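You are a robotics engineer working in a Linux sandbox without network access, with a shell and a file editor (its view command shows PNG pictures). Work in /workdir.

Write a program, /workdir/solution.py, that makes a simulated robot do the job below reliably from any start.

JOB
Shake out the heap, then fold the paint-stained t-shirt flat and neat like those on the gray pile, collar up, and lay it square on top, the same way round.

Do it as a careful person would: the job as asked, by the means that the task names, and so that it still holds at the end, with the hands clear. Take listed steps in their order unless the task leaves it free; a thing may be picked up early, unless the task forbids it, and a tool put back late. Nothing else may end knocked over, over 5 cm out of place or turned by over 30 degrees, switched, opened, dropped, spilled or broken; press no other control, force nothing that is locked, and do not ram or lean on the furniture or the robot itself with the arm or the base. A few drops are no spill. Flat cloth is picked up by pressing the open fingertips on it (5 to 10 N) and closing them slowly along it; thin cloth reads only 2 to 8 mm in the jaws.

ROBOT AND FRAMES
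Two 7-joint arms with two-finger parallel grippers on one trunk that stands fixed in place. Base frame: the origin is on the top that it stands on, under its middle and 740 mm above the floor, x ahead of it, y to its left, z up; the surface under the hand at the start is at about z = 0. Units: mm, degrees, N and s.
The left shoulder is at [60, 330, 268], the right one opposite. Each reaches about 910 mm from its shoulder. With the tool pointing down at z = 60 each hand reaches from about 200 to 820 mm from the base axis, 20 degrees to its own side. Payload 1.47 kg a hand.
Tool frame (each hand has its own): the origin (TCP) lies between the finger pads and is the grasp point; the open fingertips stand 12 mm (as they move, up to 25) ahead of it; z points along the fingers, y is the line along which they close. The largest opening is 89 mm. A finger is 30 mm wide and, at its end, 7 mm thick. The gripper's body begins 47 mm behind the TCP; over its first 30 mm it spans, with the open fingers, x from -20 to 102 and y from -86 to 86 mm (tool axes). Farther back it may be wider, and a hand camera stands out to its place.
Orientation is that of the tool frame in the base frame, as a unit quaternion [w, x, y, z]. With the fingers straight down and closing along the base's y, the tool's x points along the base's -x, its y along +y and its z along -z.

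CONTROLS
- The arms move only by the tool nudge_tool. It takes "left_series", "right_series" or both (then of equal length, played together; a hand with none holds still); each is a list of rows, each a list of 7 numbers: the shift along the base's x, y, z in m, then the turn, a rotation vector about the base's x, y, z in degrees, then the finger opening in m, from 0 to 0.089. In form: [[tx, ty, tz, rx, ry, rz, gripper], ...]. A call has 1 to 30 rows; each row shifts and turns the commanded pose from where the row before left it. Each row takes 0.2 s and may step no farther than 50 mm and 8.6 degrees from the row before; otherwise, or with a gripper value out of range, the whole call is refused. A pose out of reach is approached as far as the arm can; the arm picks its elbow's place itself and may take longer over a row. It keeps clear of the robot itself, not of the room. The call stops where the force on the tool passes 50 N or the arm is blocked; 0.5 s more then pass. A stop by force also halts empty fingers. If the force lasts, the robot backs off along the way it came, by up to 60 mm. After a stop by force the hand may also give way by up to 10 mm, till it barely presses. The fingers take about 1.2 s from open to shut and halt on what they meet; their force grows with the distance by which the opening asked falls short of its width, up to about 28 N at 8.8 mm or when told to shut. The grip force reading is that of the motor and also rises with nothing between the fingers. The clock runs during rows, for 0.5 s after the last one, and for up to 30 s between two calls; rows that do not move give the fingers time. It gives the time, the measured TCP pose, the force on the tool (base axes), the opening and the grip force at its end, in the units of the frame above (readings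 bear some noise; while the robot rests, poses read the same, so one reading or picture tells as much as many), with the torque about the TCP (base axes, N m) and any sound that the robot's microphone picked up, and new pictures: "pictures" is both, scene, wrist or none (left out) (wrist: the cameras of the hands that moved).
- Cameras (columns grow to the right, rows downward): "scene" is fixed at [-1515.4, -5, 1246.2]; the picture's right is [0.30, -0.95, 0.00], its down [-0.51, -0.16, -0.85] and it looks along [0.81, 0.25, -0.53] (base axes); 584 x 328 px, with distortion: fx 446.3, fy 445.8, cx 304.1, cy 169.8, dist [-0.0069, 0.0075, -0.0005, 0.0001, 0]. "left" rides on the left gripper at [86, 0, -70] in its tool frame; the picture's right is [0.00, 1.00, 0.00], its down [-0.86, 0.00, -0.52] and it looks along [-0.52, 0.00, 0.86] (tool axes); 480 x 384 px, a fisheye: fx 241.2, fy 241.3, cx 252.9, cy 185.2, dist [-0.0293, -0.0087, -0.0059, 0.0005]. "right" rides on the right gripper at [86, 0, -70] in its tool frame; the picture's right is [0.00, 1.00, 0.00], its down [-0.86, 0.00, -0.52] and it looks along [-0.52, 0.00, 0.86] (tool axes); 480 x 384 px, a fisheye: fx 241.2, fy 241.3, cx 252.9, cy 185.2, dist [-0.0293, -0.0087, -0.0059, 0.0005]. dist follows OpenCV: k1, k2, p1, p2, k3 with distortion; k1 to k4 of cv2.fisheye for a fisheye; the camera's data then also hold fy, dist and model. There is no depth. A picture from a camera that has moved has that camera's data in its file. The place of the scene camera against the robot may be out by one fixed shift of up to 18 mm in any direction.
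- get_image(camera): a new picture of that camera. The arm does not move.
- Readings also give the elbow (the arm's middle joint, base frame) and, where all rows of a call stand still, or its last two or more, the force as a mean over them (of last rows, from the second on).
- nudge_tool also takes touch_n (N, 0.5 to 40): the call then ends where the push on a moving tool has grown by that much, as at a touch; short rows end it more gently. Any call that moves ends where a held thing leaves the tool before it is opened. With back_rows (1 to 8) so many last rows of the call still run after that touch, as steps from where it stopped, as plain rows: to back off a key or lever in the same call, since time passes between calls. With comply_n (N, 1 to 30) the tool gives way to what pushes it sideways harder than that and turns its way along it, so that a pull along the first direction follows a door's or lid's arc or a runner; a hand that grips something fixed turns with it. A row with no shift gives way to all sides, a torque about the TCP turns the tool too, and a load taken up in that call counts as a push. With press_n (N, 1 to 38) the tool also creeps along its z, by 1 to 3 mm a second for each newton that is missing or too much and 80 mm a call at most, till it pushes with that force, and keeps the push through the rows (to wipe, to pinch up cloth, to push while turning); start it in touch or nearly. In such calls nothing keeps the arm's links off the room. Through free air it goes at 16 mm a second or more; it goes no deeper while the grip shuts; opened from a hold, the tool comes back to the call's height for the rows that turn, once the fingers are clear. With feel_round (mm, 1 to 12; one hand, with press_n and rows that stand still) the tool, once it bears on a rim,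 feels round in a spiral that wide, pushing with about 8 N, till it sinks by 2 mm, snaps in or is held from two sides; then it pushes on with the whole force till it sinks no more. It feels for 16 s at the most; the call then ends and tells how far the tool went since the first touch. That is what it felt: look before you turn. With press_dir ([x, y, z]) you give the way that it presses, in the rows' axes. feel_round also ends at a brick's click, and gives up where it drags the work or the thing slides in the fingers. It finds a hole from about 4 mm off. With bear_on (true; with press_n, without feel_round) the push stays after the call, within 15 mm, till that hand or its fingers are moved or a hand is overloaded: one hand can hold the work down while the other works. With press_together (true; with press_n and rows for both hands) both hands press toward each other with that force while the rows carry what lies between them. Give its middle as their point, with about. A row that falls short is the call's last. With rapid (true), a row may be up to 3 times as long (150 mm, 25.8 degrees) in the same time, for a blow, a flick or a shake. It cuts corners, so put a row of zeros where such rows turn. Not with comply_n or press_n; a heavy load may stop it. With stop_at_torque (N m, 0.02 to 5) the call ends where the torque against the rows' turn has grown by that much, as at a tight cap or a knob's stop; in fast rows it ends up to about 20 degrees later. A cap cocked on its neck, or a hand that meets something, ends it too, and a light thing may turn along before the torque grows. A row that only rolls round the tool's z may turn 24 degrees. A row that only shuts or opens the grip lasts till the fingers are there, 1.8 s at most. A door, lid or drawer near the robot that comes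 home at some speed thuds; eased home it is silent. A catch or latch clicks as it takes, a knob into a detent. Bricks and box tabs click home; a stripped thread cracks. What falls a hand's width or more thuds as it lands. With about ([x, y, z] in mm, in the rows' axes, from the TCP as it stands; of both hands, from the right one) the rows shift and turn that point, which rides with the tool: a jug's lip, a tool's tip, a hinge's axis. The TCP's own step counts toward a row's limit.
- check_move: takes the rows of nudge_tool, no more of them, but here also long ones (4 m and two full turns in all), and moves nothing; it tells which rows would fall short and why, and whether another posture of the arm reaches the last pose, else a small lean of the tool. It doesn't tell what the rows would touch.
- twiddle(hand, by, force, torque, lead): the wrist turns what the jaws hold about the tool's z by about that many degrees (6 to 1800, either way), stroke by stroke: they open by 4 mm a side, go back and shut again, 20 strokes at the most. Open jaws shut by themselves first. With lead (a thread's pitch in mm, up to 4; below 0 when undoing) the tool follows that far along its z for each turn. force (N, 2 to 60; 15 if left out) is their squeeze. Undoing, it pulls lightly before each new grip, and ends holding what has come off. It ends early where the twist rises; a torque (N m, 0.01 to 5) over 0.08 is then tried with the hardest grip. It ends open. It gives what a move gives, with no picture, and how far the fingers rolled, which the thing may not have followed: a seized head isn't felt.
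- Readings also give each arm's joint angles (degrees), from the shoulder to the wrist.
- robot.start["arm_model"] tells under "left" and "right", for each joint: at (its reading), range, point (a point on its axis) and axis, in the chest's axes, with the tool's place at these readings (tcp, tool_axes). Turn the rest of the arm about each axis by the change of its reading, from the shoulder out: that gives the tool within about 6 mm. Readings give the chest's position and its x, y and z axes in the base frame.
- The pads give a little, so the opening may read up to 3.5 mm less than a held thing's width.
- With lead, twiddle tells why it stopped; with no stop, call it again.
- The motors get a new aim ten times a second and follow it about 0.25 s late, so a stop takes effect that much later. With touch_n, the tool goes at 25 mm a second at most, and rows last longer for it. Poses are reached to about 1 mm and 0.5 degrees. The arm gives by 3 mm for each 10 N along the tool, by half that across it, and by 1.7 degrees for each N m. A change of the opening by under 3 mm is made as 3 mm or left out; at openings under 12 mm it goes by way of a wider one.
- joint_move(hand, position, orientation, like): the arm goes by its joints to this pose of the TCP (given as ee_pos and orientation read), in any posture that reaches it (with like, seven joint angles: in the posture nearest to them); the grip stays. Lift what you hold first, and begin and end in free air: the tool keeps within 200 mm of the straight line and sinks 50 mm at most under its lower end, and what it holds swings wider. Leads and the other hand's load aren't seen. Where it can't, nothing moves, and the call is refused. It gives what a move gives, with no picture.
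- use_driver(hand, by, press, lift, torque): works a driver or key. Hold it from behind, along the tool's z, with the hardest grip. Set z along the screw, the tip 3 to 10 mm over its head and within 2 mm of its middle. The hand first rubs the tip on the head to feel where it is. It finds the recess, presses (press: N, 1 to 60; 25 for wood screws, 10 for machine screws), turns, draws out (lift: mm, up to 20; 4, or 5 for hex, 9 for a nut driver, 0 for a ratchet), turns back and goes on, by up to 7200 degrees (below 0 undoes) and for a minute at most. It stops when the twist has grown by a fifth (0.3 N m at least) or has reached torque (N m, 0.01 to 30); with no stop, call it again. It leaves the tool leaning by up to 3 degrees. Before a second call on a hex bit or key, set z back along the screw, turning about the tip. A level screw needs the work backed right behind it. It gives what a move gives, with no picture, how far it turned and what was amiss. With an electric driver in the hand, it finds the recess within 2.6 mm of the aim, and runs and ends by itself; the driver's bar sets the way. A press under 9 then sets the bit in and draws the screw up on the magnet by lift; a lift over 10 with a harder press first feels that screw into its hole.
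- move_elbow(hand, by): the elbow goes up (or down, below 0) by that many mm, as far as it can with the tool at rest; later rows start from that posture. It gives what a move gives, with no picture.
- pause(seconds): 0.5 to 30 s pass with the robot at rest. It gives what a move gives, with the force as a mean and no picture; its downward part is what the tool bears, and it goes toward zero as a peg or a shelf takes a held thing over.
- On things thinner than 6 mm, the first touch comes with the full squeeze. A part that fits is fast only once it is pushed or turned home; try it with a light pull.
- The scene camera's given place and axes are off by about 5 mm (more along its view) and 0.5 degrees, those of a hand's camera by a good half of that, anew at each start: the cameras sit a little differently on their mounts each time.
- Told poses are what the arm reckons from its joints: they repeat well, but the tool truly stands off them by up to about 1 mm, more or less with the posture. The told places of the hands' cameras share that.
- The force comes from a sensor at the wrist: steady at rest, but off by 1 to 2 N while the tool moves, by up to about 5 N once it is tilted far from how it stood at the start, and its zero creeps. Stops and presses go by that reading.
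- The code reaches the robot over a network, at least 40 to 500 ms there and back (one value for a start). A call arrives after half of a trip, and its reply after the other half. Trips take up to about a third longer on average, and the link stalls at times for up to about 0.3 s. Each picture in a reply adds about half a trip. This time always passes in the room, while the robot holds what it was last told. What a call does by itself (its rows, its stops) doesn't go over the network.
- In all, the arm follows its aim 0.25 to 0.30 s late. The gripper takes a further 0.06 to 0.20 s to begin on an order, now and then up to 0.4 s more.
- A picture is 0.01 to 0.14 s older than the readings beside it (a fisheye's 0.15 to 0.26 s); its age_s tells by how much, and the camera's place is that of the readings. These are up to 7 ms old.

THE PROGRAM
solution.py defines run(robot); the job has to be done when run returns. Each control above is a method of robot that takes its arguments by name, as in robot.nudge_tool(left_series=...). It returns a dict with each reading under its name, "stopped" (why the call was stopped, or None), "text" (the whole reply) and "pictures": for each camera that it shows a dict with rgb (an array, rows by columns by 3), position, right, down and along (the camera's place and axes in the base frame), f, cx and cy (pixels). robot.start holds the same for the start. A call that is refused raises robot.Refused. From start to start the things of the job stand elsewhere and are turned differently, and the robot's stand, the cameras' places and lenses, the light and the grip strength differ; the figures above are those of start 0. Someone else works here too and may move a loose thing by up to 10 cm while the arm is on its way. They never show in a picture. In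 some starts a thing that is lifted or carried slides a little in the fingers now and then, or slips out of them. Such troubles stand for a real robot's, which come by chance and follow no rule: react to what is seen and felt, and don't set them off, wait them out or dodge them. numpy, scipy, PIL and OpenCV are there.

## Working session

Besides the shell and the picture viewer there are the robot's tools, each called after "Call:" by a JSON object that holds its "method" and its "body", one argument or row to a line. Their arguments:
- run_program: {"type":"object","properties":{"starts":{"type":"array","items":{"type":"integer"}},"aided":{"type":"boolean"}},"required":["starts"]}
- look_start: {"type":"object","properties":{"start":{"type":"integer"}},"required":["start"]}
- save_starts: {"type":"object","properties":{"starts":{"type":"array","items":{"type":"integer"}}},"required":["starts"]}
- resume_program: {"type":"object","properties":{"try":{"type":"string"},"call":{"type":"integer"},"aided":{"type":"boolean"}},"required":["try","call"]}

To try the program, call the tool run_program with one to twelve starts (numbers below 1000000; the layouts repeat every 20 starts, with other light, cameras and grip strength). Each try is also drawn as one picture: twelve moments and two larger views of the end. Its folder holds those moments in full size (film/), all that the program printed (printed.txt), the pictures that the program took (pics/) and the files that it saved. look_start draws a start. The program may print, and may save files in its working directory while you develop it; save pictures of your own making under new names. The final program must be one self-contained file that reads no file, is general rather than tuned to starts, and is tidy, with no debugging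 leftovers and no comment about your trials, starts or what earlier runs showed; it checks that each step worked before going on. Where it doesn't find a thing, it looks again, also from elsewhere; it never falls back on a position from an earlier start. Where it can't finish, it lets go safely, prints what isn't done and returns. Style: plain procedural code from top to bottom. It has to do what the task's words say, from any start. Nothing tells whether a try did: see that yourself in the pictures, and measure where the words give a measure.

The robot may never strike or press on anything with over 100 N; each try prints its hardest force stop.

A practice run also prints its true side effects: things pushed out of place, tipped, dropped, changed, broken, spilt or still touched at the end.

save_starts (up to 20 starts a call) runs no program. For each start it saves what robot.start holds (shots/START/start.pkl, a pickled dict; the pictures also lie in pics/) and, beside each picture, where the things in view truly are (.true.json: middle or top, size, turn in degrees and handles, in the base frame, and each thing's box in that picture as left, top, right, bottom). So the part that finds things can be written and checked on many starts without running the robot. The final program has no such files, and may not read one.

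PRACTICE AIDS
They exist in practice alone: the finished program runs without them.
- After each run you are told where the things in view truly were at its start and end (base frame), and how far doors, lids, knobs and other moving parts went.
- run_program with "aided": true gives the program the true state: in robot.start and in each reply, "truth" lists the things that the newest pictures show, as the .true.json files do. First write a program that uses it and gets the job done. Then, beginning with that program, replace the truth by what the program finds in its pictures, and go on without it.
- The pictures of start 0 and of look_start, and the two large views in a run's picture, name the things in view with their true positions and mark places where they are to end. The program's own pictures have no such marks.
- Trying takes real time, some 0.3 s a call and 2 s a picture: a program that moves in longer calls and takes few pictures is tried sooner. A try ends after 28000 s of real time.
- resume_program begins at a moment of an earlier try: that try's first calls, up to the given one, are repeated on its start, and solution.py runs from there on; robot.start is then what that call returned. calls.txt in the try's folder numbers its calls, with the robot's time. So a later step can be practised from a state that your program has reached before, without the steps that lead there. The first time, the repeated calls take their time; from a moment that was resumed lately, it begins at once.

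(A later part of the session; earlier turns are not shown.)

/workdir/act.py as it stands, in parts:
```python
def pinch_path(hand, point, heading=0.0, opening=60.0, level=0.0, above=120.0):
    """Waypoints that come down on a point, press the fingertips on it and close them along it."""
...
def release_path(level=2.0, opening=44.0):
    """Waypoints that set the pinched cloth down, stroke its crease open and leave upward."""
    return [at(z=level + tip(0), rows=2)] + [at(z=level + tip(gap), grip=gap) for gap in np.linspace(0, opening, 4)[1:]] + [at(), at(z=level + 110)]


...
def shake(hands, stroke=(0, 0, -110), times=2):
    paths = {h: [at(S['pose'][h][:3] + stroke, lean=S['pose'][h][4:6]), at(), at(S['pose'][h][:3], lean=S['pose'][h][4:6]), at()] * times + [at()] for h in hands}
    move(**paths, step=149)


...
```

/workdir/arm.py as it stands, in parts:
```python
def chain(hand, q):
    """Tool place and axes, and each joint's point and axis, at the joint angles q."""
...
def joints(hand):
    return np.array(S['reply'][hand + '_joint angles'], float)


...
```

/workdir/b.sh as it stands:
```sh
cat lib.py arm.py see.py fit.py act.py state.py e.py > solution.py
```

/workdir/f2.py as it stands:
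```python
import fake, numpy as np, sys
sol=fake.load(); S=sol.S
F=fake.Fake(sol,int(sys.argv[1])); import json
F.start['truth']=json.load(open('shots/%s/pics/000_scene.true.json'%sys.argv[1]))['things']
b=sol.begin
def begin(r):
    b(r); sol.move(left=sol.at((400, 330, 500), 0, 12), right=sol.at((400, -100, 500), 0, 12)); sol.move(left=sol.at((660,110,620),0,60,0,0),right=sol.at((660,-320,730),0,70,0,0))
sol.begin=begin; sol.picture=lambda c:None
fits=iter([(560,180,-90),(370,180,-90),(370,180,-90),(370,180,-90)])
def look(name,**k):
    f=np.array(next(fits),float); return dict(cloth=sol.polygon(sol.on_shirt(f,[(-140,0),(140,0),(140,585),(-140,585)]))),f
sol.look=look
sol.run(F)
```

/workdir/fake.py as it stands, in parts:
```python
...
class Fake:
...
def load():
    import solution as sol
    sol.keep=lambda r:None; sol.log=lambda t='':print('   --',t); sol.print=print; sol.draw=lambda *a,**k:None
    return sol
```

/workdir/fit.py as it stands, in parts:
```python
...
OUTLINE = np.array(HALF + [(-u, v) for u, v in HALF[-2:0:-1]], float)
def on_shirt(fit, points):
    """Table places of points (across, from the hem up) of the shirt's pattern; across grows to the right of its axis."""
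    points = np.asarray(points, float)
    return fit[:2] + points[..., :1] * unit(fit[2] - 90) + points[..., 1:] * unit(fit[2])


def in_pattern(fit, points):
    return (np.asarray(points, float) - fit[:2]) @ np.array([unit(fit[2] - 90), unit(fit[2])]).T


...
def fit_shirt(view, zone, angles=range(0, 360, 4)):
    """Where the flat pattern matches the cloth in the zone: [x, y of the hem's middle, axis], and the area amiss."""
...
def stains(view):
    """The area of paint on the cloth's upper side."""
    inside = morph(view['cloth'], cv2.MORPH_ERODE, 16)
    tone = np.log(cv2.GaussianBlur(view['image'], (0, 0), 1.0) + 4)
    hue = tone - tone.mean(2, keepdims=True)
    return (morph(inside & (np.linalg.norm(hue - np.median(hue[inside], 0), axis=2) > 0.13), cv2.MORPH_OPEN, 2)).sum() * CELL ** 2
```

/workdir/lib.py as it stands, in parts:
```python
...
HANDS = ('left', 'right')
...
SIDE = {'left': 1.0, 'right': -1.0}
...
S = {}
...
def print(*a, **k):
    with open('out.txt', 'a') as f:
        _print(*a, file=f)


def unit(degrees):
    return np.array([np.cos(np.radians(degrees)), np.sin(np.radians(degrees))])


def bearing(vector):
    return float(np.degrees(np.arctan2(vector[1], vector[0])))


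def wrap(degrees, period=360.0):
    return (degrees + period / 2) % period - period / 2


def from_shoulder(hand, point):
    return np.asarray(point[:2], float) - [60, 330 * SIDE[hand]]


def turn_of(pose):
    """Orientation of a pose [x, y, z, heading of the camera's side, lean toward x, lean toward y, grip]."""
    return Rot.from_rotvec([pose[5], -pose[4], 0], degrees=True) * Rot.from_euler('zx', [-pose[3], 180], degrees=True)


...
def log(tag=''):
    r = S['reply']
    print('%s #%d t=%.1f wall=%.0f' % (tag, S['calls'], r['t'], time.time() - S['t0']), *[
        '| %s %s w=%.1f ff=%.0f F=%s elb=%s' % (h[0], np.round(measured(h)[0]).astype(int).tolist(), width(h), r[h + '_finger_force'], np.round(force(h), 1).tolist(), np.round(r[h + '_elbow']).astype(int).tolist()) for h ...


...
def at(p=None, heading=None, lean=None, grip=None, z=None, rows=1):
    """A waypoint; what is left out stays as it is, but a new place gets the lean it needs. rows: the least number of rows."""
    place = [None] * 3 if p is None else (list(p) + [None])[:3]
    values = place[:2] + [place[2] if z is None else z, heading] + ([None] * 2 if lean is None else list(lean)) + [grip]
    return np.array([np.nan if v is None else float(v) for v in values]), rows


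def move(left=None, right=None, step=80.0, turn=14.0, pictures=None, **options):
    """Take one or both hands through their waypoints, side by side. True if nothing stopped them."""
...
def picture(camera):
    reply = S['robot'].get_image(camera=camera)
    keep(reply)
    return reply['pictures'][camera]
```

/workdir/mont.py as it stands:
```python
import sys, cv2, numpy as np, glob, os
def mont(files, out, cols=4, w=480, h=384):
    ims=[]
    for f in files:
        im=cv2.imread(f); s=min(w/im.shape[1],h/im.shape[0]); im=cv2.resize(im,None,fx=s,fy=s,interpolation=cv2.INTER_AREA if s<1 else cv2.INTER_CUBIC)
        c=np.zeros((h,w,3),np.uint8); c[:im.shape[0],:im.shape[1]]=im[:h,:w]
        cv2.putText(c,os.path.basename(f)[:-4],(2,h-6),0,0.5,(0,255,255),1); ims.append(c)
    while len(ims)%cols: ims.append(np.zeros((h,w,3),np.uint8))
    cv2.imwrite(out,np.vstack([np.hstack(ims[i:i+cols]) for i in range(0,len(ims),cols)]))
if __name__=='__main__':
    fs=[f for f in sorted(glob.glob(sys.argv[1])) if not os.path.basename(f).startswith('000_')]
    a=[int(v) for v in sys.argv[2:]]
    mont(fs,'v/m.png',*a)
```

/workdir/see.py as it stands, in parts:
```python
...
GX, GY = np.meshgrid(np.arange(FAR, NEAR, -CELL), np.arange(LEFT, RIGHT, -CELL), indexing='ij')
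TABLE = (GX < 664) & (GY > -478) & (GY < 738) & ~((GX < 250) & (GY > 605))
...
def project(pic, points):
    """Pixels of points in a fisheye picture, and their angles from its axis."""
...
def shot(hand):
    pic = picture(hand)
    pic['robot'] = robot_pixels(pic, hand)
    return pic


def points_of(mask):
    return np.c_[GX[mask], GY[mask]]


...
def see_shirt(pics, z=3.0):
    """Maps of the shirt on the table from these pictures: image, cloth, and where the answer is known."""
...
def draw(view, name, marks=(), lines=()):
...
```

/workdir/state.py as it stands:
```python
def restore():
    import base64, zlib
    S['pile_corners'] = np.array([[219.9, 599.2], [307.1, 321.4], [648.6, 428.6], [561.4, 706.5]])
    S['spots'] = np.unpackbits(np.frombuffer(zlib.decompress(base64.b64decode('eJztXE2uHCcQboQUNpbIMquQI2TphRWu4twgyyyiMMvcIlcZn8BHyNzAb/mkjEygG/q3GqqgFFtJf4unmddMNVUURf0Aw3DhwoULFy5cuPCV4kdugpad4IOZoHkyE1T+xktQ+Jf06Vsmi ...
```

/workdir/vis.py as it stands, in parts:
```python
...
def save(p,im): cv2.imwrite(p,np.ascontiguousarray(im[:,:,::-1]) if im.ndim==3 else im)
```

View /workdir/v/m.png

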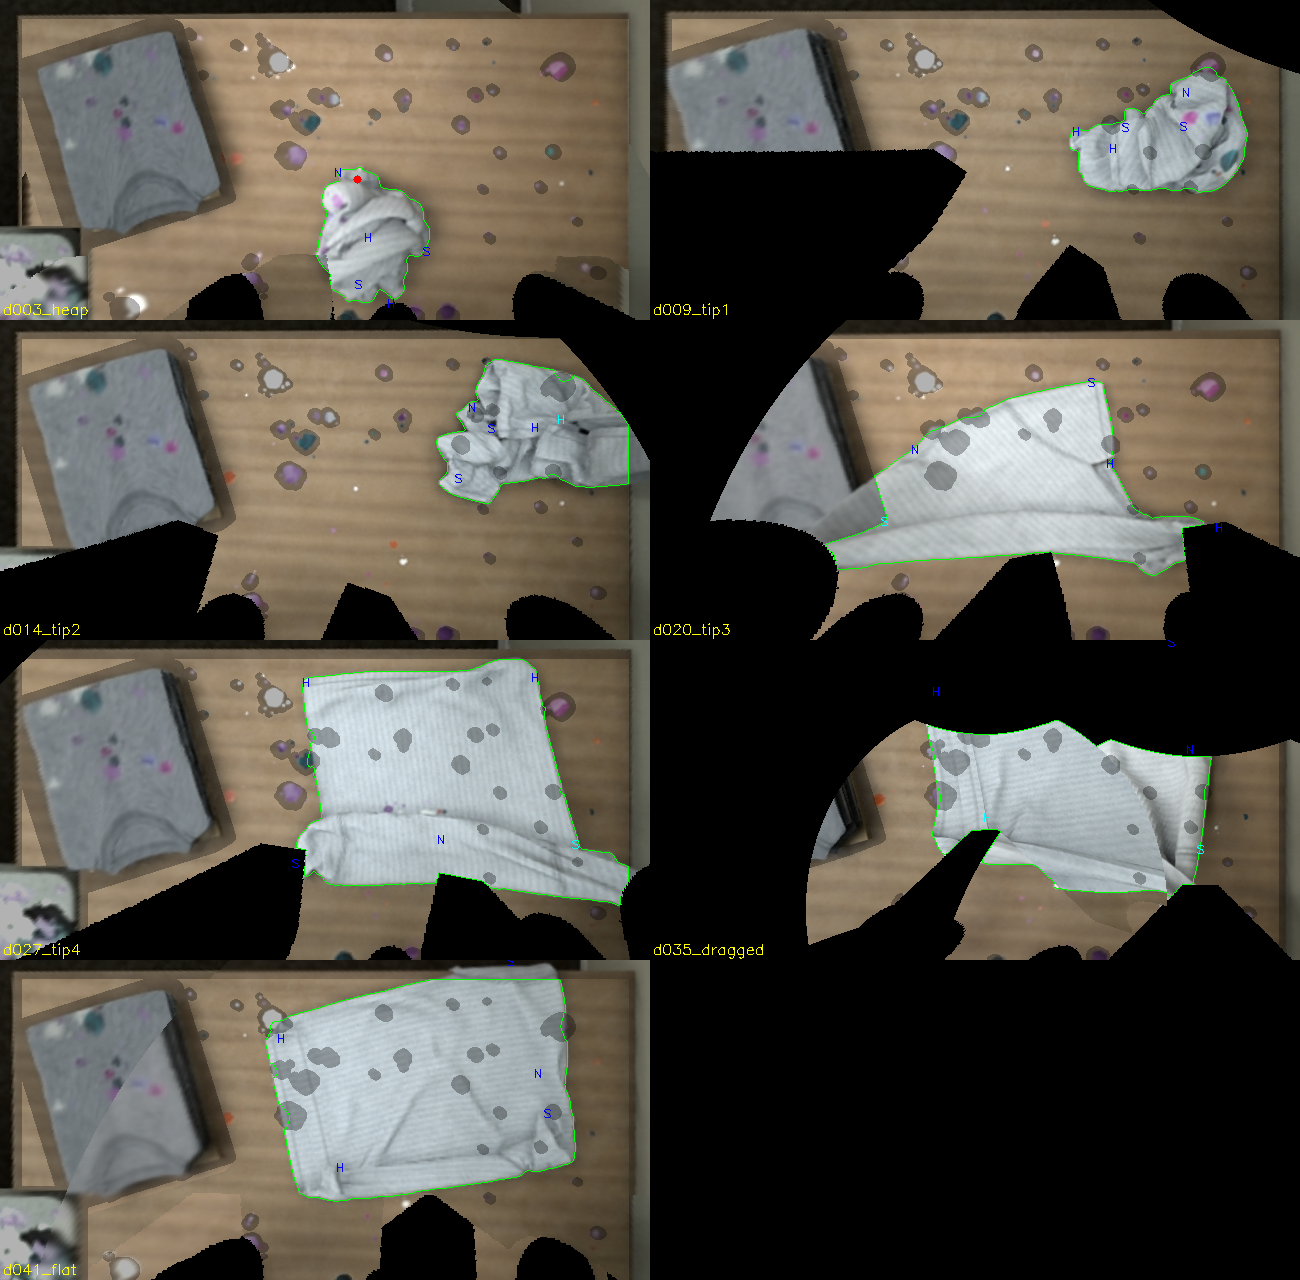

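```bash
cd /workdir; cat > e.py <<'E'


def truth():
    t = S['truth']
    return np.array(t['own_corners'] + [t['neck']], float)


def true_pile():
    t = max((t for t in S['robot'].start['truth'] if 'folded' in t['name']), key=lambda t: t['centre'][2])
    return np.array([*t['centre'][:2], t['yaw'] - 90])


def look(name, z=3, zone=TABLE, angles=range(0, 360, 4), hands=HANDS):
    view = see_shirt([shot(h) for h in hands], z)
    fit, amiss = fit_shirt(view, zone, angles)
    print(name, 'fit', np.round(fit, 1), 'amiss', amiss, 'stains', stains(view))
    draw(view, name, lines=[on_shirt(fit, OUTLINE)])
    return view, fit


def stand_back():
    return dict(left=[at((430, 130, 500), 0, (12, 0), 60), at()], right=[at((430, -270, 500), 0, (12, 0), 60), at()])


def let_go(level=2.0):
    back = stand_back()
    move(**{h: release_path(level) + back[h] for h in HANDS})


def run(robot):
    begin(robot)
    restore()
    print(S['pose'])
    sleeve, hem, way = 'right', 'left', -1
    angles = range(90 * way - 32, 90 * way + 33, 4)
    far = way
    ys = {hem: 150, sleeve: -310}
    # lay long
    move(**{sleeve: [at((730, ys[sleeve], 470), 0), at((400, ys[sleeve], 170)), at((235, ys[sleeve], 60))],
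            hem: [at((740, ys[hem], 350), 0), at((490, ys[hem], 110)), at((360, ys[hem], 50))]}, step=60); log('long')
    let_go(); log('free')
    picture('scene')
    view, fit = look('long', angles=angles)
    near = {hem: on_shirt(fit, (-far * 210, 24)), sleeve: on_shirt(fit, (-far * 325, 488))}
    print(near)
    move(**{h: pinch_path(h, near[h]) + [at(z=120)] for h in HANDS}); log('near')
    ys = {hem: 155, sleeve: -310}
    move(**{sleeve: [at((480, ys[sleeve], 480), 0), at((640, ys[sleeve], 730))], hem: [at((500, ys[hem], 365), 0), at((640, ys[hem], 615))]}); log('up')
    shake(HANDS, (-50, 0, -50), 1); picture('scene')
    move(**{sleeve: [at((730, ys[sleeve], 580)), at((450, ys[sleeve], 460)), at((260, ys[sleeve], 340), 0, (15, 0)), at()],
            hem: [at((730, ys[hem], 465)), at((470, ys[hem], 345)), at((300, ys[hem], 230), 0, (32, -20)), at()]}, step=55); log('dragged')
    picture('scene')
    view, fit = look('held', zone=GX > 400, angles=angles)
    over = {hem: [on_shirt(fit, (-far * 135, 24)), on_shirt(fit, (-far * 62, 24))], sleeve: [on_shirt(fit, (-far * 135, 488)), on_shirt(fit, (far * 53, 488))]}
    print(over)
    move(**{hem: [at((*over[hem][0], 80)), at((*over[hem][1], 45))], sleeve: [at((*over[sleeve][0] + [15, 0], 185)), at((*over[sleeve][1], 50))]}, step=35); log('over')
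    let_go(5); log('free')
    picture('scene')
    view, fit = look('fold1', zone=GX > on_shirt(fit, (-far * 100, 300))[0], angles=angles)
    u = min(325, (645 - on_shirt(fit, (0, 500))[0]))
    v = np.interp(u, [215, 325], [540, 488])
    print('far sleeve', u, v)
    spots = {hem: (210, 24), sleeve: (u, v)}
    paths = {}
    for h, (u, v) in spots.items():
        paths[h] = pinch_path(h, on_shirt(fit, (far * u, v)))
    move(**paths); log('far')
    for h, (u, v) in spots.items():
        a = u - 136
        paths[h] = [at((*on_shirt(fit, (far * (136 + a * np.cos(t)), v)), 35 + 0.75 * a * np.sin(t) + 6 * t)) for t in np.linspace(0, np.pi, 8)[1:]]
    move(**paths, step=60); log('over')
    let_go(8); log('free')
    picture('scene')
    view, _ = look('fold2', z=12, angles=angles)
    # shoulders
    along = in_pattern(fit, points_of(view['cloth']))
    top = along[along[:, 1] > 480]
    low, high = np.percentile(top[:, 0], [0.5, 99.5])
    print('strip', low, high, along[:, 1].min(), along[:, 1].max())
    grips = []
    for u in (low + 28, high - 28):
        grips.append(on_shirt(fit, (u, top[np.abs(top[:, 0] - u) < 12, 1].max() - 8)))
    grips.sort(key=lambda p: p[0])
    grips = dict(zip(HANDS if way > 0 else HANDS[::-1], grips))
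    gap = np.linalg.norm(grips['left'] - grips['right'])
    print(grips, gap)
    move(**{h: pinch_path(h, grips[h], 0) for h in HANDS}); log('shoulders')
    pile = true_pile()
    middle, axis = (grips['left'] + grips['right']) / 2, bearing(grips['left'] - grips['right']) - 90

    def pair(middle, axis, z, camera):
        return {h: at((*(np.asarray(middle) + SIDE[h] * gap / 2 * unit(axis + 90)), z), camera) for h in HANDS}
    axis = wrap(axis)
    turn = -axis
    print('axis', axis)
    centre = on_shirt(fit, (0, 0))
    stops = [pair(middle + (centre - middle) * 0.25, axis, 330, 0), pair(middle + (centre - middle) * 0.6, axis, 620, 0), pair((430, 60), axis / 2, 680, turn / 2),
             pair(pile[:2] - 90 * unit(pile[2]), pile[2], 660, turn + pile[2])]
    move(**{h: [s[h] for s in stops] + [at(rows=4)] for h in HANDS}, step=55); log('hang')
    picture('scene')
    reach = 170
    while np.linalg.norm(from_shoulder('right', pile[:2] + reach * unit(pile[2]) - gap / 2 * unit(pile[2] + 90))) > 865:
        reach -= 5
    print('reach', reach)
    at_s = lambda s, z: pair(pile[:2] + (s + reach - 170) * unit(pile[2]), pile[2], z, turn + pile[2])
    stops = [at_s(-50, 640), at_s(60, 530), at_s(170, 420)]
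    move(**{h: [s[h] for s in stops] for h in HANDS}, step=40); log('hem down')
    picture('scene')
    stops = [at_s(150, 385), at_s(0, 240), at_s(-150, 100)]
    move(**{h: [s[h] for s in stops] for h in HANDS}, step=40); log('top down')
    picture('scene')
    move(**{h: [at(z=85), at(grip=40, rows=2), at(z=180)] for h in HANDS})
    move(left=[at((*pile[:2], 480), 0, (12, 0)), at()], right=[at((400, -100, 400), 0, (12, 0)), at()]); log('done')
    picture('scene'); picture('left')
E
sed -i 's/sol.at((400, 330, 500), 0, 12)/sol.at((400, 330, 500), 0, (12,0))/; s/sol.at((400, -100, 500), 0, 12)/sol.at((400, -100, 500), 0, (12,0))/; s/sol.at((660,110,620),0,60,0,0)/sol.at((660,110,620),0,(60,0),0)/; s/sol.at((660,-320,730),0,70,0,0)/sol.at((660,-320,730),0,(70,0),0)/' f2.py
sh b.sh; python - <<'E'
import fake, numpy as np
sol=fake.load(); F=fake.Fake(sol,10); sol.begin(F); S=sol.S
print(S['pose'])
for h in sol.HANDS:
    c,T,P,A=sol.chain(h,sol.joints(h)); print(h,np.round(P[3]),np.round(A[3],2),np.round(P[4]), np.round(P[2]), np.round(sol.turn_of(S['pose'][h]).as_quat(),3), S['reply'][h+'_orientation'])
    print(np.round(S['arms'][h]['point']), np.round(S['arms'][h]['axis'],2), S['arms'][h]['at'])
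print(np.round(sol.turn_of([0,0,0,0,12,0]).as_matrix(),2))
print(np.round(sol.turn_of([0,0,0,30,0,0]).as_matrix(),2))
print(np.round(sol.turn_of([0,0,0,0,0,20]).as_matrix(),2))
E
python f2.py 10
```

```text
{'left': array([ 3.80300000e+02,  2.62700000e+02,  3.33300000e+02, -1.80000000e+02,
        1.14591483e-01,  1.14591483e-01,  8.90000000e+01]), 'right': array([383.6, -79. , 312.1, 180. ,   0. ,   0. ,  89. ])}
left [ 67. 533. 486.] [ 0.65  0.55 -0.53] [327. 317. 580.] [ 27. 551. 457.] [ 0.    -1.    -0.001 -0.001] [0.001, 0.0, 1.0, 0.001]
[[ 60. 330.   0.]
 [ 60. 330.   0.]
 [ 27. 551. 189.]
 [ 67. 533. 218.]
 [328. 317. 312.]
 [328. 317. 312.]
 [380. 262. 215.]] [[ 0.    0.   -1.  ]
 [ 0.99  0.15  0.  ]
 [ 0.11 -0.76 -0.65]
 [ 0.65  0.55 -0.53]
 [-0.69  0.72 -0.08]
 [ 0.73  0.69  0.  ]
 [-0.   -0.    1.  ]] [  81.49  -49.79  -43.99  124.7   -32.32   94.85 -133.46]
right [  50. -346.  565.] [-0.62  0.78  0.02] [ 325. -127.  559.] [  10. -377.  553.] [ 0.  1. -0.  0.] [0.0, 0.0, 1.0, 0.0]
[[  60. -330.    0.]
 [  60. -330.    0.]
 [  10. -377.  285.]
 [  50. -346.  297.]
 [ 324. -127.  291.]
 [ 324. -127.  291.]
 [ 384.  -79.  194.]] [[ 0.    0.    1.  ]
 [-0.69  0.73  0.  ]
 [-0.17 -0.16  0.97]
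 [-0.62  0.78  0.02]
 [ 0.76  0.61 -0.24]
 [-0.63  0.78  0.  ]
 [-0.   -0.   -1.  ]] [  43.45  -13.58   -5.    117.28   -1.21   76.26 -141.12]
[[ 0.98 -0.    0.21]
 [ 0.   -1.   -0.  ]
 [ 0.21  0.   -0.98]]
[[ 0.87  0.5   0.  ]
 [ 0.5  -0.87 -0.  ]
 [-0.    0.   -1.  ]]
[[ 1.    0.    0.  ]
 [ 0.   -0.94  0.34]
 [ 0.   -0.34 -0.94]]
t=3.3 rows=13 l [400, 330, 500] miss=0 v=12 r [400, -100, 500] miss=0 v=14 arms=168 wall=28 mast=259 base=192 
t=5.2 rows=6 l [660, 110, 620] miss=0 v=9 r [660, -320, 730] miss=0 v=11 arms=257 wall=18 mast=259 base=330 
{'left': array([660., 110., 620.,   0.,  60.,   0.,   0.]), 'right': array([ 660., -320.,  730.,    0.,   70.,    0.,    0.])}
   swivel right 2 [-18.  16.] [-0. -0.] err 0.0
t=10.8 rows=17 l [360, 150, 50] miss=0 v=8 r [235, -310, 60] miss=0 v=57 arms=338 wall=16 mast=80 base=15 
   -- long
   swivel right 2 [10. 60.] [39. 32.] err 0.0
t=16.0 rows=15 l [430, 130, 500] miss=0 v=16 r [430, -270, 500] miss=2 v=19 arms=238 wall=-17 mast=-11 base=17   <<<<
   -- free
{'left': array([350., 156.]), 'right': array([ 235., -308.])}
   swivel right 2 [-16.  42.] [16. 14.] err 0.0
t=22.0 rows=19 l [350, 156, 120] miss=0 v=15 r [235, -308, 120] miss=1 v=22 arms=249 wall=42 mast=45 base=16 
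   -- near
   swivel right 2 [-17.  41.] [38. 33.] err 0.0
t=26.4 rows=11 l [640, 155, 615] miss=0 v=12 r [640, -310, 730] miss=0 v=22 arms=333 wall=43 mast=46 base=92 
   -- up
t=28.1 rows=5 l [640, 155, 615] miss=0 v=22 r [640, -310, 730] miss=0 v=21 arms=380 wall=96 mast=170 base=374 
t=32.0 rows=16 l [300, 155, 230] miss=0 v=18 r [260, -310, 340] miss=0 v=26 arms=344 wall=42 mast=47 base=9   <<<<
   -- dragged
{'left': [array([235., 156.]), array([308., 156.])], 'right': [array([ 235., -308.]), array([ 423., -308.])]}
t=35.1 rows=12 l [308, 156, 45] miss=0 v=11 r [423, -308, 50] miss=0 v=11 arms=289 wall=32 mast=39 base=15 
   -- over
t=38.8 rows=15 l [430, 130, 500] miss=0 v=17 r [430, -270, 500] miss=0 v=13 arms=238 wall=84 mast=87 base=112 
   -- free
far sleeve 274.99999999999994 511.6363636363637
t=42.9 rows=17 l [580, 156, 25] miss=0 v=9 r [645, -332, 25] miss=0 v=22 arms=253 wall=87 mast=146 base=324 
   -- far
t=45.4 rows=9 l [432, 156, 54] miss=0 v=6 r [367, -332, 54] miss=0 v=16 arms=312 wall=110 mast=158 base=128 
   -- over
t=48.9 rows=14 l [430, 130, 500] miss=0 v=17 r [430, -270, 500] miss=0 v=17 arms=238 wall=91 mast=96 base=126 
   -- free
strip -139.99999999999994 140.00000000000006 -8.572527594031473e-15 586.0
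{'right': array([ 258., -398.]), 'left': array([ 482., -398.])} 224.0
t=53.4 rows=19 l [473, -382, 24] miss=0 v=17 r [258, -398, 25] miss=0 v=16 arms=50 wall=21 mast=62 base=29 
   -- shoulders
axis -90.0
t=60.1 rows=30 l [312, 590, 660] miss=0 v=10 r [373, 375, 660] miss=0 v=21 arms=48 wall=66 mast=77 base=26 
t=61.0 rows=1 l [312, 590, 660] miss=0 v=0 r [373, 375, 660] miss=0 v=0 arms=123 wall=77 mast=84 base=282 
   -- hang
reach 45
t=63.9 rows=11 l [441, 627, 420] miss=0 v=6 r [503, 412, 420] miss=0 v=8 arms=113 wall=47 mast=52 base=210 
   -- hem down
   swivel right 6 [-21.  51.] [10.  9.  8.  7.  6.  6.] err 0.0
t=68.9 rows=14 l [134, 539, 100] miss=0 v=10 r [196, 324, 100] miss=0 v=7 arms=19 wall=52 mast=45 base=13 
   -- top down
t=70.6 rows=5 l [134, 539, 180] miss=0 v=12 r [196, 324, 180] miss=0 v=6 arms=10 wall=48 mast=43 base=3   <<<<
   swivel right 1 [-29.  51.] [-10.] err 0.0
t=74.6 rows=9 l [429, 507, 480] miss=0 v=14 r [400, -100, 400] miss=0 v=21 arms=45 wall=75 mast=62 base=40 
   -- done
```

```bash
cd /workdir; cat vis.py | head -45; ls runs/010_start10/pics runs/010_start10/film | head -60
```

```text
import numpy as np, cv2, json, pickle
def project(cam, P):
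    d = P - np.array(cam['position'], float)
    x = d @ np.array(cam['right']); y = d @ np.array(cam['down']); z = d @ np.array(cam['along'])
    k = cam.get('dist')
    if cam.get('model') == 'fisheye':
        r = np.hypot(x, y) + 1e-9
        th = np.arctan2(r, z)
        t2 = th*th
        td = th*(1+t2*(k[0]+t2*(k[1]+t2*(k[2]+t2*k[3]))))
        u = cam['f']*td*x/r+cam['cx']; v = cam['fy']*td*y/r+cam['cy']
        ok = th < 1.12
    else:
        zz = np.maximum(z,1e-3)
        a=x/zz;b=y/zz;r2=a*a+b*b
        s=1+k[0]*r2+k[1]*r2*r2+k[4]*r2**3
        u=cam['f']*(a*s+2*k[2]*a*b+k[3]*(r2+2*a*a))+cam['cx']
        v=cam['fy']*(b*s+k[2]*(r2+2*b*b)+2*k[3]*a*b)+cam['cy']
        ok=(z>0)&(r2<1.5)
    return u,v,ok
def ortho(cam, z=0, x0=-200,x1=900,y0=-800,y1=900,s=2.0):
    xs=np.arange(x1,x0,-s); ys=np.arange(y1,y0,-s)
    X,Y=np.meshgrid(xs,ys,indexing='ij')
    P=np.stack([X,Y,np.full_like(X,z)],-1)
    u,v,ok=project(cam,P)
    im=cv2.remap(cam['rgb'],u.astype(np.float32),v.astype(np.float32),cv2.INTER_LINEAR)
    im[~ok]=0
    return im
def grid(im,x0=-200,x1=900,y0=-800,y1=900,s=2.0,step=100):
    im=im.copy()
    ov=im.copy()
    for x in range(int(np.ceil(x0/step))*step,int(x1)+1,step):
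        r=int((x1-x)/s); cv2.line(ov,(0,r),(im.shape[1],r),(255,255,0),1); cv2.putText(im,str(x),(0,r-2),0,0.35,(255,255,0),1)
    for y in range(int(np.ceil(y0/step))*step,int(y1)+1,step):
        c=int((y1-y)/s); cv2.line(ov,(c,0),(c,im.shape[0]),(255,255,0),1); cv2.putText(im,str(y),(c+2,10),0,0.35,(255,255,0),1)
    return cv2.addWeighted(im,0.8,ov,0.2,0)
def load(p):
    c=json.load(open(p.replace('.png','.json')))
    c['rgb']=cv2.imread(p)[:,:,::-1].copy()
    return c
def save(p,im): cv2.imwrite(p,np.ascontiguousarray(im[:,:,::-1]) if im.ndim==3 else im)
runs/010_start10/film:
00_0s.png
01_12s.png
02_17s.png
03_35s.png
04_51s.png
05_64s.png
06_71s.png
07_82s.png
08_99s.png
09_105s.png
10_112s.png
11_112s.png

runs/010_start10/pics:
000_left.json
000_left.png
000_right.json
000_right.png
000_scene.json
000_scene.png
002_left.json
002_left.png
003_right.json
003_right.png
013_left.json
013_left.png
020_left.json
020_left.png
029_right.json
029_right.png
034_scene.json
034_scene.png
038_left.json
038_left.png
044_scene.json
044_scene.png
048_left.json
048_left.png
049_right.json
049_right.png
054_scene.json
054_scene.png
055_left.json
055_left.png
056_right.json
056_right.png
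```

```bash
cd /workdir; python - <<'E'
import fake, numpy as np, vis, cv2
sol=fake.load(); ims=[]
for st in (0,10):
    F=fake.Fake(sol,st); sol.begin(F); S=sol.S
    c=vis.load('shots/%d/pics/000_scene.png'%st); k=4
    im=cv2.resize(c['rgb'],None,fx=k,fy=k,interpolation=cv2.INTER_CUBIC)
    for h in sol.HANDS:
        _,T,P,A=sol.chain(h,sol.joints(h))
        for p,col in ((P[3],(0,255,0)),(P[3]+115*A[3],(255,0,0)),(P[3]-115*A[3],(0,0,255)),(P[4],(255,255,0)),(P[0],(255,255,0))):
            u,v,_=vis.project(c,p); cv2.circle(im,(int((u+.5)*k),int((v+.5)*k)),5,col,-1)
    ims.append(im[50:750,1050:2336])
vis.save('v/m.png',cv2.resize(np.vstack(ims),None,fx=.7,fy=.7))
E
```

```text
(no output)
```

View /workdir/v/m.png

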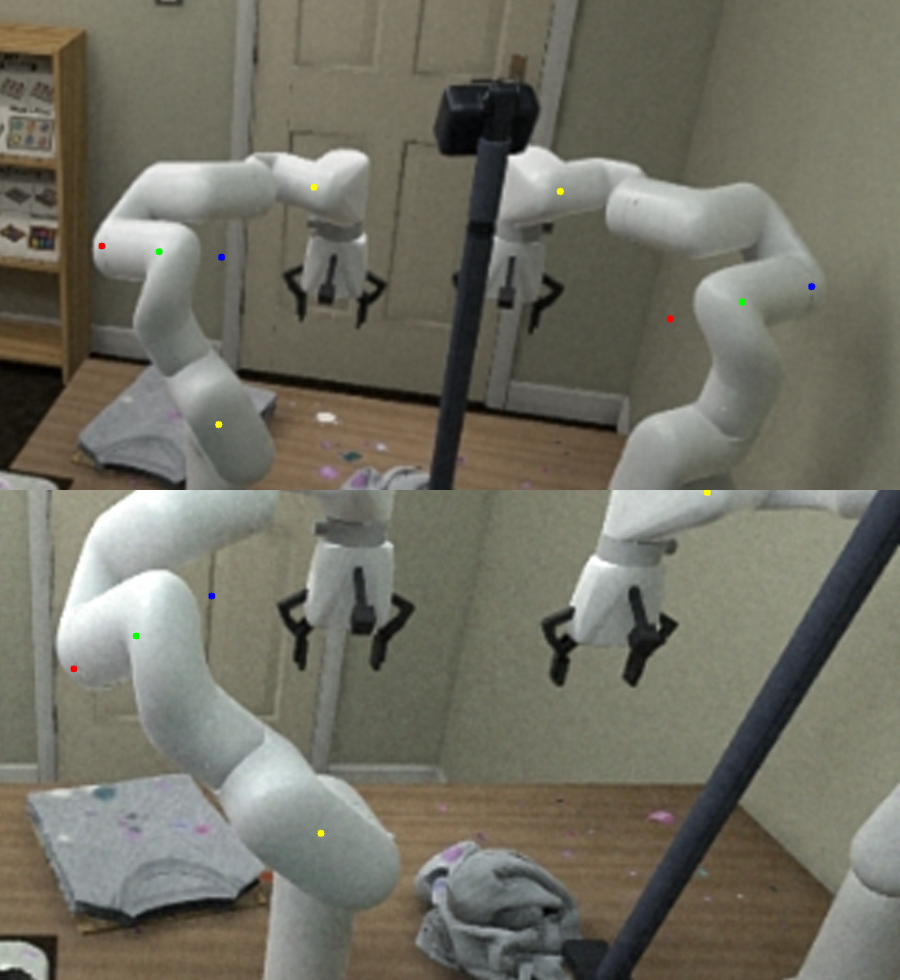

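```bash
cd /workdir; sed -i 's/at((235, ys\[sleeve\], 60))/at((260, ys[sleeve], 60))/; s/at((360, ys\[hem\], 50))/at((380, ys[hem], 50))/' e.py; sh b.sh; python f2.py 10 | head -16
```

```text
t=3.3 rows=13 l [400, 330, 500] miss=0 v=12 r [400, -100, 500] miss=0 v=14 arms=168 wall=28 mast=259 base=192 
t=5.2 rows=6 l [660, 110, 620] miss=0 v=9 r [660, -320, 730] miss=0 v=11 arms=257 wall=18 mast=259 base=330 
{'left': array([660., 110., 620.,   0.,  60.,   0.,   0.]), 'right': array([ 660., -320.,  730.,    0.,   70.,    0.,    0.])}
   swivel right 2 [-11.  16.] [-0. -0.] err 0.0
t=10.6 rows=16 l [380, 150, 50] miss=0 v=8 r [260, -310, 60] miss=0 v=15 arms=338 wall=16 mast=204 base=15 
   -- long
t=14.3 rows=15 l [430, 130, 500] miss=0 v=15 r [430, -270, 500] miss=1 v=19 arms=238 wall=88 mast=146 base=17 
   -- free
{'left': array([350., 156.]), 'right': array([ 235., -308.])}
t=18.8 rows=19 l [350, 156, 120] miss=0 v=15 r [235, -308, 120] miss=1 v=26 arms=249 wall=40 mast=39 base=16 
   -- near
   swivel right 3 [-22.  61.] [38. 34. 28.] err 0.0
t=23.2 rows=11 l [640, 155, 615] miss=0 v=12 r [640, -310, 730] miss=0 v=23 arms=347 wall=54 mast=73 base=90 
   -- up
t=24.9 rows=5 l [640, 155, 615] miss=0 v=22 r [640, -310, 730] miss=0 v=21 arms=380 wall=78 mast=179 base=374 
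   swivel right 1 [-25.  42.] [-4.] err 0.0
```

Call:
{"method": "resume_program", "body": {
  "try": "010_start10",
  "call": 30,
  "aided": true
}}

```text
start 10: the program crashed; ended at 148 s after 28 calls; force stops 1, the hardest at 57 N; side effects: none; picture: runs/011_start10/film.png
truly, at the start (base frame, mm): paint-stained t-shirt middle [230.0, 40.0, 40.0], its own corners (two of the hem, then the upper outer ends) [[94.0, 0.0, 2.0], [226.0, 46.0, 1.0], [198.0, -72.0, 2.0], [131.0, 64.0, 1.0]], the middle of its top edge [356.0, 105.0, 2.0], 13% lying open; folded gray t-shirt middle [429.0, 507.0, 38.0], turned 106.0 degrees; folded gray t-shirt middle [431.0, 511.0, 19.0], turned 105.0 degrees; shirt board middle [426.0, 510.0, 5.0], turned 105.0 degrees
truly, at the end (base frame, mm): paint-stained t-shirt middle [512.0, -131.0, -10.0], its own corners (two of the hem, then the upper outer ends) [[372.0, 122.0, 6.0], [686.0, 229.0, -25.0], [696.0, -274.0, -196.0], [243.0, -334.0, 24.0]], the middle of its top edge [560.0, -341.0, 2.0], 67% lying open
Traceback (most recent call last):
  File "solution.py", line 609, in run
    pile = true_pile()
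  File "solution.py", line 530, in true_pile
    t = max((t for t in S['robot'].start['truth'] if 'folded' in t['name']), key=lambda t: t['centre'][2])
ValueError: max() iterable argument is empty
```

```bash
cd /workdir; cat runs/011_start10/out.txt; cat runs/011_start10/calls.txt | tail -32;  python mont.py 'runs/011_start10/d0*.png' 2 650 320
```

```text
{'left': array([ 6.60300000e+02,  1.10400000e+02,  6.19500000e+02,  2.64951109e-01,
        6.02573781e+01, -1.00744890e-01,  0.00000000e+00]), 'right': array([ 6.60900000e+02, -3.20100000e+02,  7.30800000e+02,  2.48480834e-17,
        7.00497220e+01, -1.22037843e-01,  0.00000000e+00])}
   swivel right 5 [-10.  64.] [-0. -0. -1. -2. -3.] err 4.0
long #2 t=105.7 wall=53 | l [380, 149, 51] w=6.3 ff=10 F=[-0.6, -1.9, -0.5] elb=[110, 300, 560] | r [260, -310, 59] w=3.5 ff=24 F=[0.8, 1.9, 0.1] elb=[-95, -285, 518]
   OFF left [ -50.   20. -461.] None []
   OFF right [-170.  -40. -441.] None []
free #3 t=106.5 wall=62 | l [380, 150, 39] w=6.3 ff=10 F=[-0.5, -1.8, 1.1] elb=[119, 293, 557] | r [260, -310, 59] w=3.5 ff=24 F=[1.0, 2.1, 0.0] elb=[-95, -285, 518]
   truth [[386, 145, 2], [690, 240, -23], [708, -283, -161], [268, -311, 40]] neck [507, -334, 2] open 0.68 top 57.0
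   truth [[385, 145, 2], [690, 240, -23], [710, -283, -161], [268, -311, 40]] neck [507, -334, 2] open 0.68 top 57.0
   truth [[385, 145, 2], [690, 240, -23], [711, -283, -161], [269, -311, 40]] neck [507, -334, 2] open 0.68 top 57.0
long fit [473.9 234.9 -81.7] amiss 3776.0 stains 0.0
{'left': array([269.52930919, 180.90501091]), 'right': array([ 222.63914713, -294.8284362 ])}
   OFF left [ 55. -16. -31.] None []
   OFF right [ 37. -15. -60.] None []
near #7 t=108.4 wall=85 | l [325, 165, 89] w=59.5 ff=0 F=[-0.2, -0.1, 0.2] elb=[28, 366, 562] | r [260, -310, 60] w=59.5 ff=0 F=[-0.2, 0.0, 0.1] elb=[-95, -284, 518]
up #8 t=112.2 wall=101 | l [640, 154, 614] w=0.0 ff=20 F=[-0.1, -0.1, 0.4] elb=[106, 317, 562] | r [639, -310, 730] w=0.0 ff=20 F=[-0.1, 0.8, 0.1] elb=[79, -318, 565]
   truth [[357, 134, 7], [690, 242, -14], [708, -280, -160], [200, -310, 25]] neck [508, -334, 2] open 0.72 top 44.0
   swivel right 6 [10. 36.] [-0. -1. -1. -2. -4. -5.] err 4.0
dragged #12 t=120.8 wall=111 | l [300, 155, 229] w=0.0 ff=20 F=[0.0, -0.2, 0.0] elb=[-141, 501, 406] | r [260, -310, 340] w=0.0 ff=19 F=[0.0, 0.2, 0.4] elb=[-114, -110, 369]
   truth [[357, 134, 7], [690, 242, -14], [708, -280, -160], [200, -310, 25]] neck [508, -334, 2] open 0.72 top 44.0
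   truth [[357, 134, 7], [690, 242, -14], [708, -280, -160], [200, -310, 25]] neck [508, -334, 2] open 0.72 top 44.0
   truth [[357, 134, 7], [690, 242, -14], [708, -280, -160], [200, -310, 25]] neck [508, -334, 2] open 0.72 top 44.0
held fit [611.3 239.8 -87. ] amiss 3860.0 stains 0.0
{'left': [array([477.76614015, 208.78912602]), array([550.66730546, 212.58650623])], 'right': [array([ 501.90291305, -254.58266444]), array([ 689.64837987, -244.80310991])]}
over #16 t=125.1 wall=119 | l [552, 212, 44] w=0.0 ff=20 F=[-0.1, 0.0, 0.2] elb=[206, 248, 514] | r [689, -244, 50] w=0.0 ff=20 F=[-0.1, 0.2, -0.2] elb=[281, -162, 376]
free #17 t=130.3 wall=144 | l [431, 130, 500] w=60.9 ff=0 F=[0.0, -0.1, -0.1] elb=[61, 347, 565] | r [429, -270, 500] w=59.8 ff=0 F=[-0.1, 0.5, 0.1] elb=[38, -167, 516]
   truth [[357, 134, 7], [690, 242, -14], [707, -280, -161], [200, -310, 25]] neck [508, -334, 2] open 0.72 top 44.0
   truth [[357, 134, 7], [690, 242, -14], [707, -280, -161], [200, -310, 25]] neck [508, -334, 2] open 0.72 top 44.0
   truth [[357, 134, 7], [690, 242, -14], [707, -280, -161], [200, -310, 25]] neck [508, -334, 2] open 0.72 top 44.0
fold1 fit [555.2 217.1 -72.8] amiss 424.0 stains 0.0
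far sleeve -58.07329856437798 540.0
far #21 t=136.6 wall=175 | l [758, 257, 28] w=0.0 ff=20 F=[-0.3, 0.1, 0.1] elb=[312, 254, 408] | r [661, -316, 28] w=4.5 ff=24 F=[-0.7, 0.7, 4.8] elb=[280, -176, 396]
   OFF left [137.  43.  -6.] stopped in row 3 (right hand): the force on the tool passed its limit at 57 N (the readings are from after the stop); the commanded pose is now the measured one ['stops so far: 1, the hardest at 57 N', 'stopped in row 3 (right hand): the force on the tool passed its limit at 57 N (the readings are from after the stop); the commanded pose is now the measured one']
   OFF right [-348. -114.  -26.] stopped in row 3 (right hand): the force on the tool passed its limit at 57 N (the readings are from after the stop); the commanded pose is now the measured one ['stops so far: 1, the hardest at 57 N', 'stopped in row 3 (right hand): the force on the tool passed its limit at 57 N (the readings are from after the stop); the commanded pose is now the measured one']
over #22 t=137.6 wall=183 | l [758, 255, 48] w=0.0 ff=19 F=[1.2, -1.1, 0.9] elb=[308, 255, 414] | r [682, -316, 28] w=4.5 ff=24 F=[-0.5, 0.4, 2.3] elb=[291, -182, 384]
   swivel right 1 [-107.   62.] [31.] err 97.0
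free #24 t=144.9 wall=224 | l [428, 130, 498] w=60.9 ff=0 F=[-0.2, -0.1, 0.1] elb=[60, 349, 565] | r [429, -271, 498] w=60.5 ff=0 F=[-0.3, 0.3, 0.0] elb=[22, -190, 528]
   truth [[372, 122, 6], [686, 229, -25], [696, -274, -196], [243, -334, 24]] neck [560, -341, 2] open 0.67 top 44.0
   truth [[372, 122, 6], [686, 229, -25], [696, -274, -196], [243, -334, 24]] neck [560, -341, 2] open 0.67 top 44.0
   truth [[372, 122, 6], [686, 229, -25], [696, -274, -196], [243, -334, 24]] neck [560, -341, 2] open 0.67 top 44.0
fold2 fit [508.7 213.4 -81.9] amiss 9588.0 stains 0.0
strip 43.30164517004736 292.98157637236176 -42.06793400454201 604.5704700186958
{'right': array([ 451.36509592, -343.53652414]), 'left': array([ 663.51594067, -373.91809294])} 214.31523663685027
   OFF left [-16.  33. 156.] None ['stops so far: 1, the hardest at 57 N']
   OFF right [ -1.  -1. 113.] None ['stops so far: 1, the hardest at 57 N']
shoulders #28 t=148.2 wall=231 | l [636, -327, 181] w=60.9 ff=0 F=[-0.2, 0.0, 0.4] elb=[256, 106, 279] | r [451, -345, 138] w=60.5 ff=0 F=[0.1, 0.4, 0.3] elb=[84, -218, 543]
27 82.4 s get_image
28 93.4 s nudge_tool
29 96.2 s nudge_tool
30 99.0 s nudge_tool
31 100.8 s joint_move
32 105.7 s nudge_tool
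33 106.5 s nudge_tool
34 106.6 s get_image
35 106.7 s get_image
36 106.9 s get_image
37 108.4 s nudge_tool
38 112.2 s nudge_tool
39 114.6 s nudge_tool
40 114.8 s get_image
41 117.0 s joint_move
42 120.8 s nudge_tool
43 120.9 s get_image
44 121.0 s get_image
45 121.1 s get_image
46 125.1 s nudge_tool
47 130.3 s nudge_tool
48 130.4 s get_image
49 130.5 s get_image
50 130.6 s get_image
51 136.6 s nudge_tool
52 137.6 s nudge_tool
53 138.8 s move_elbow
54 144.9 s nudge_tool
55 144.9 s get_image
56 145.1 s get_image
57 145.2 s get_image
58 148.2 s nudge_tool
```

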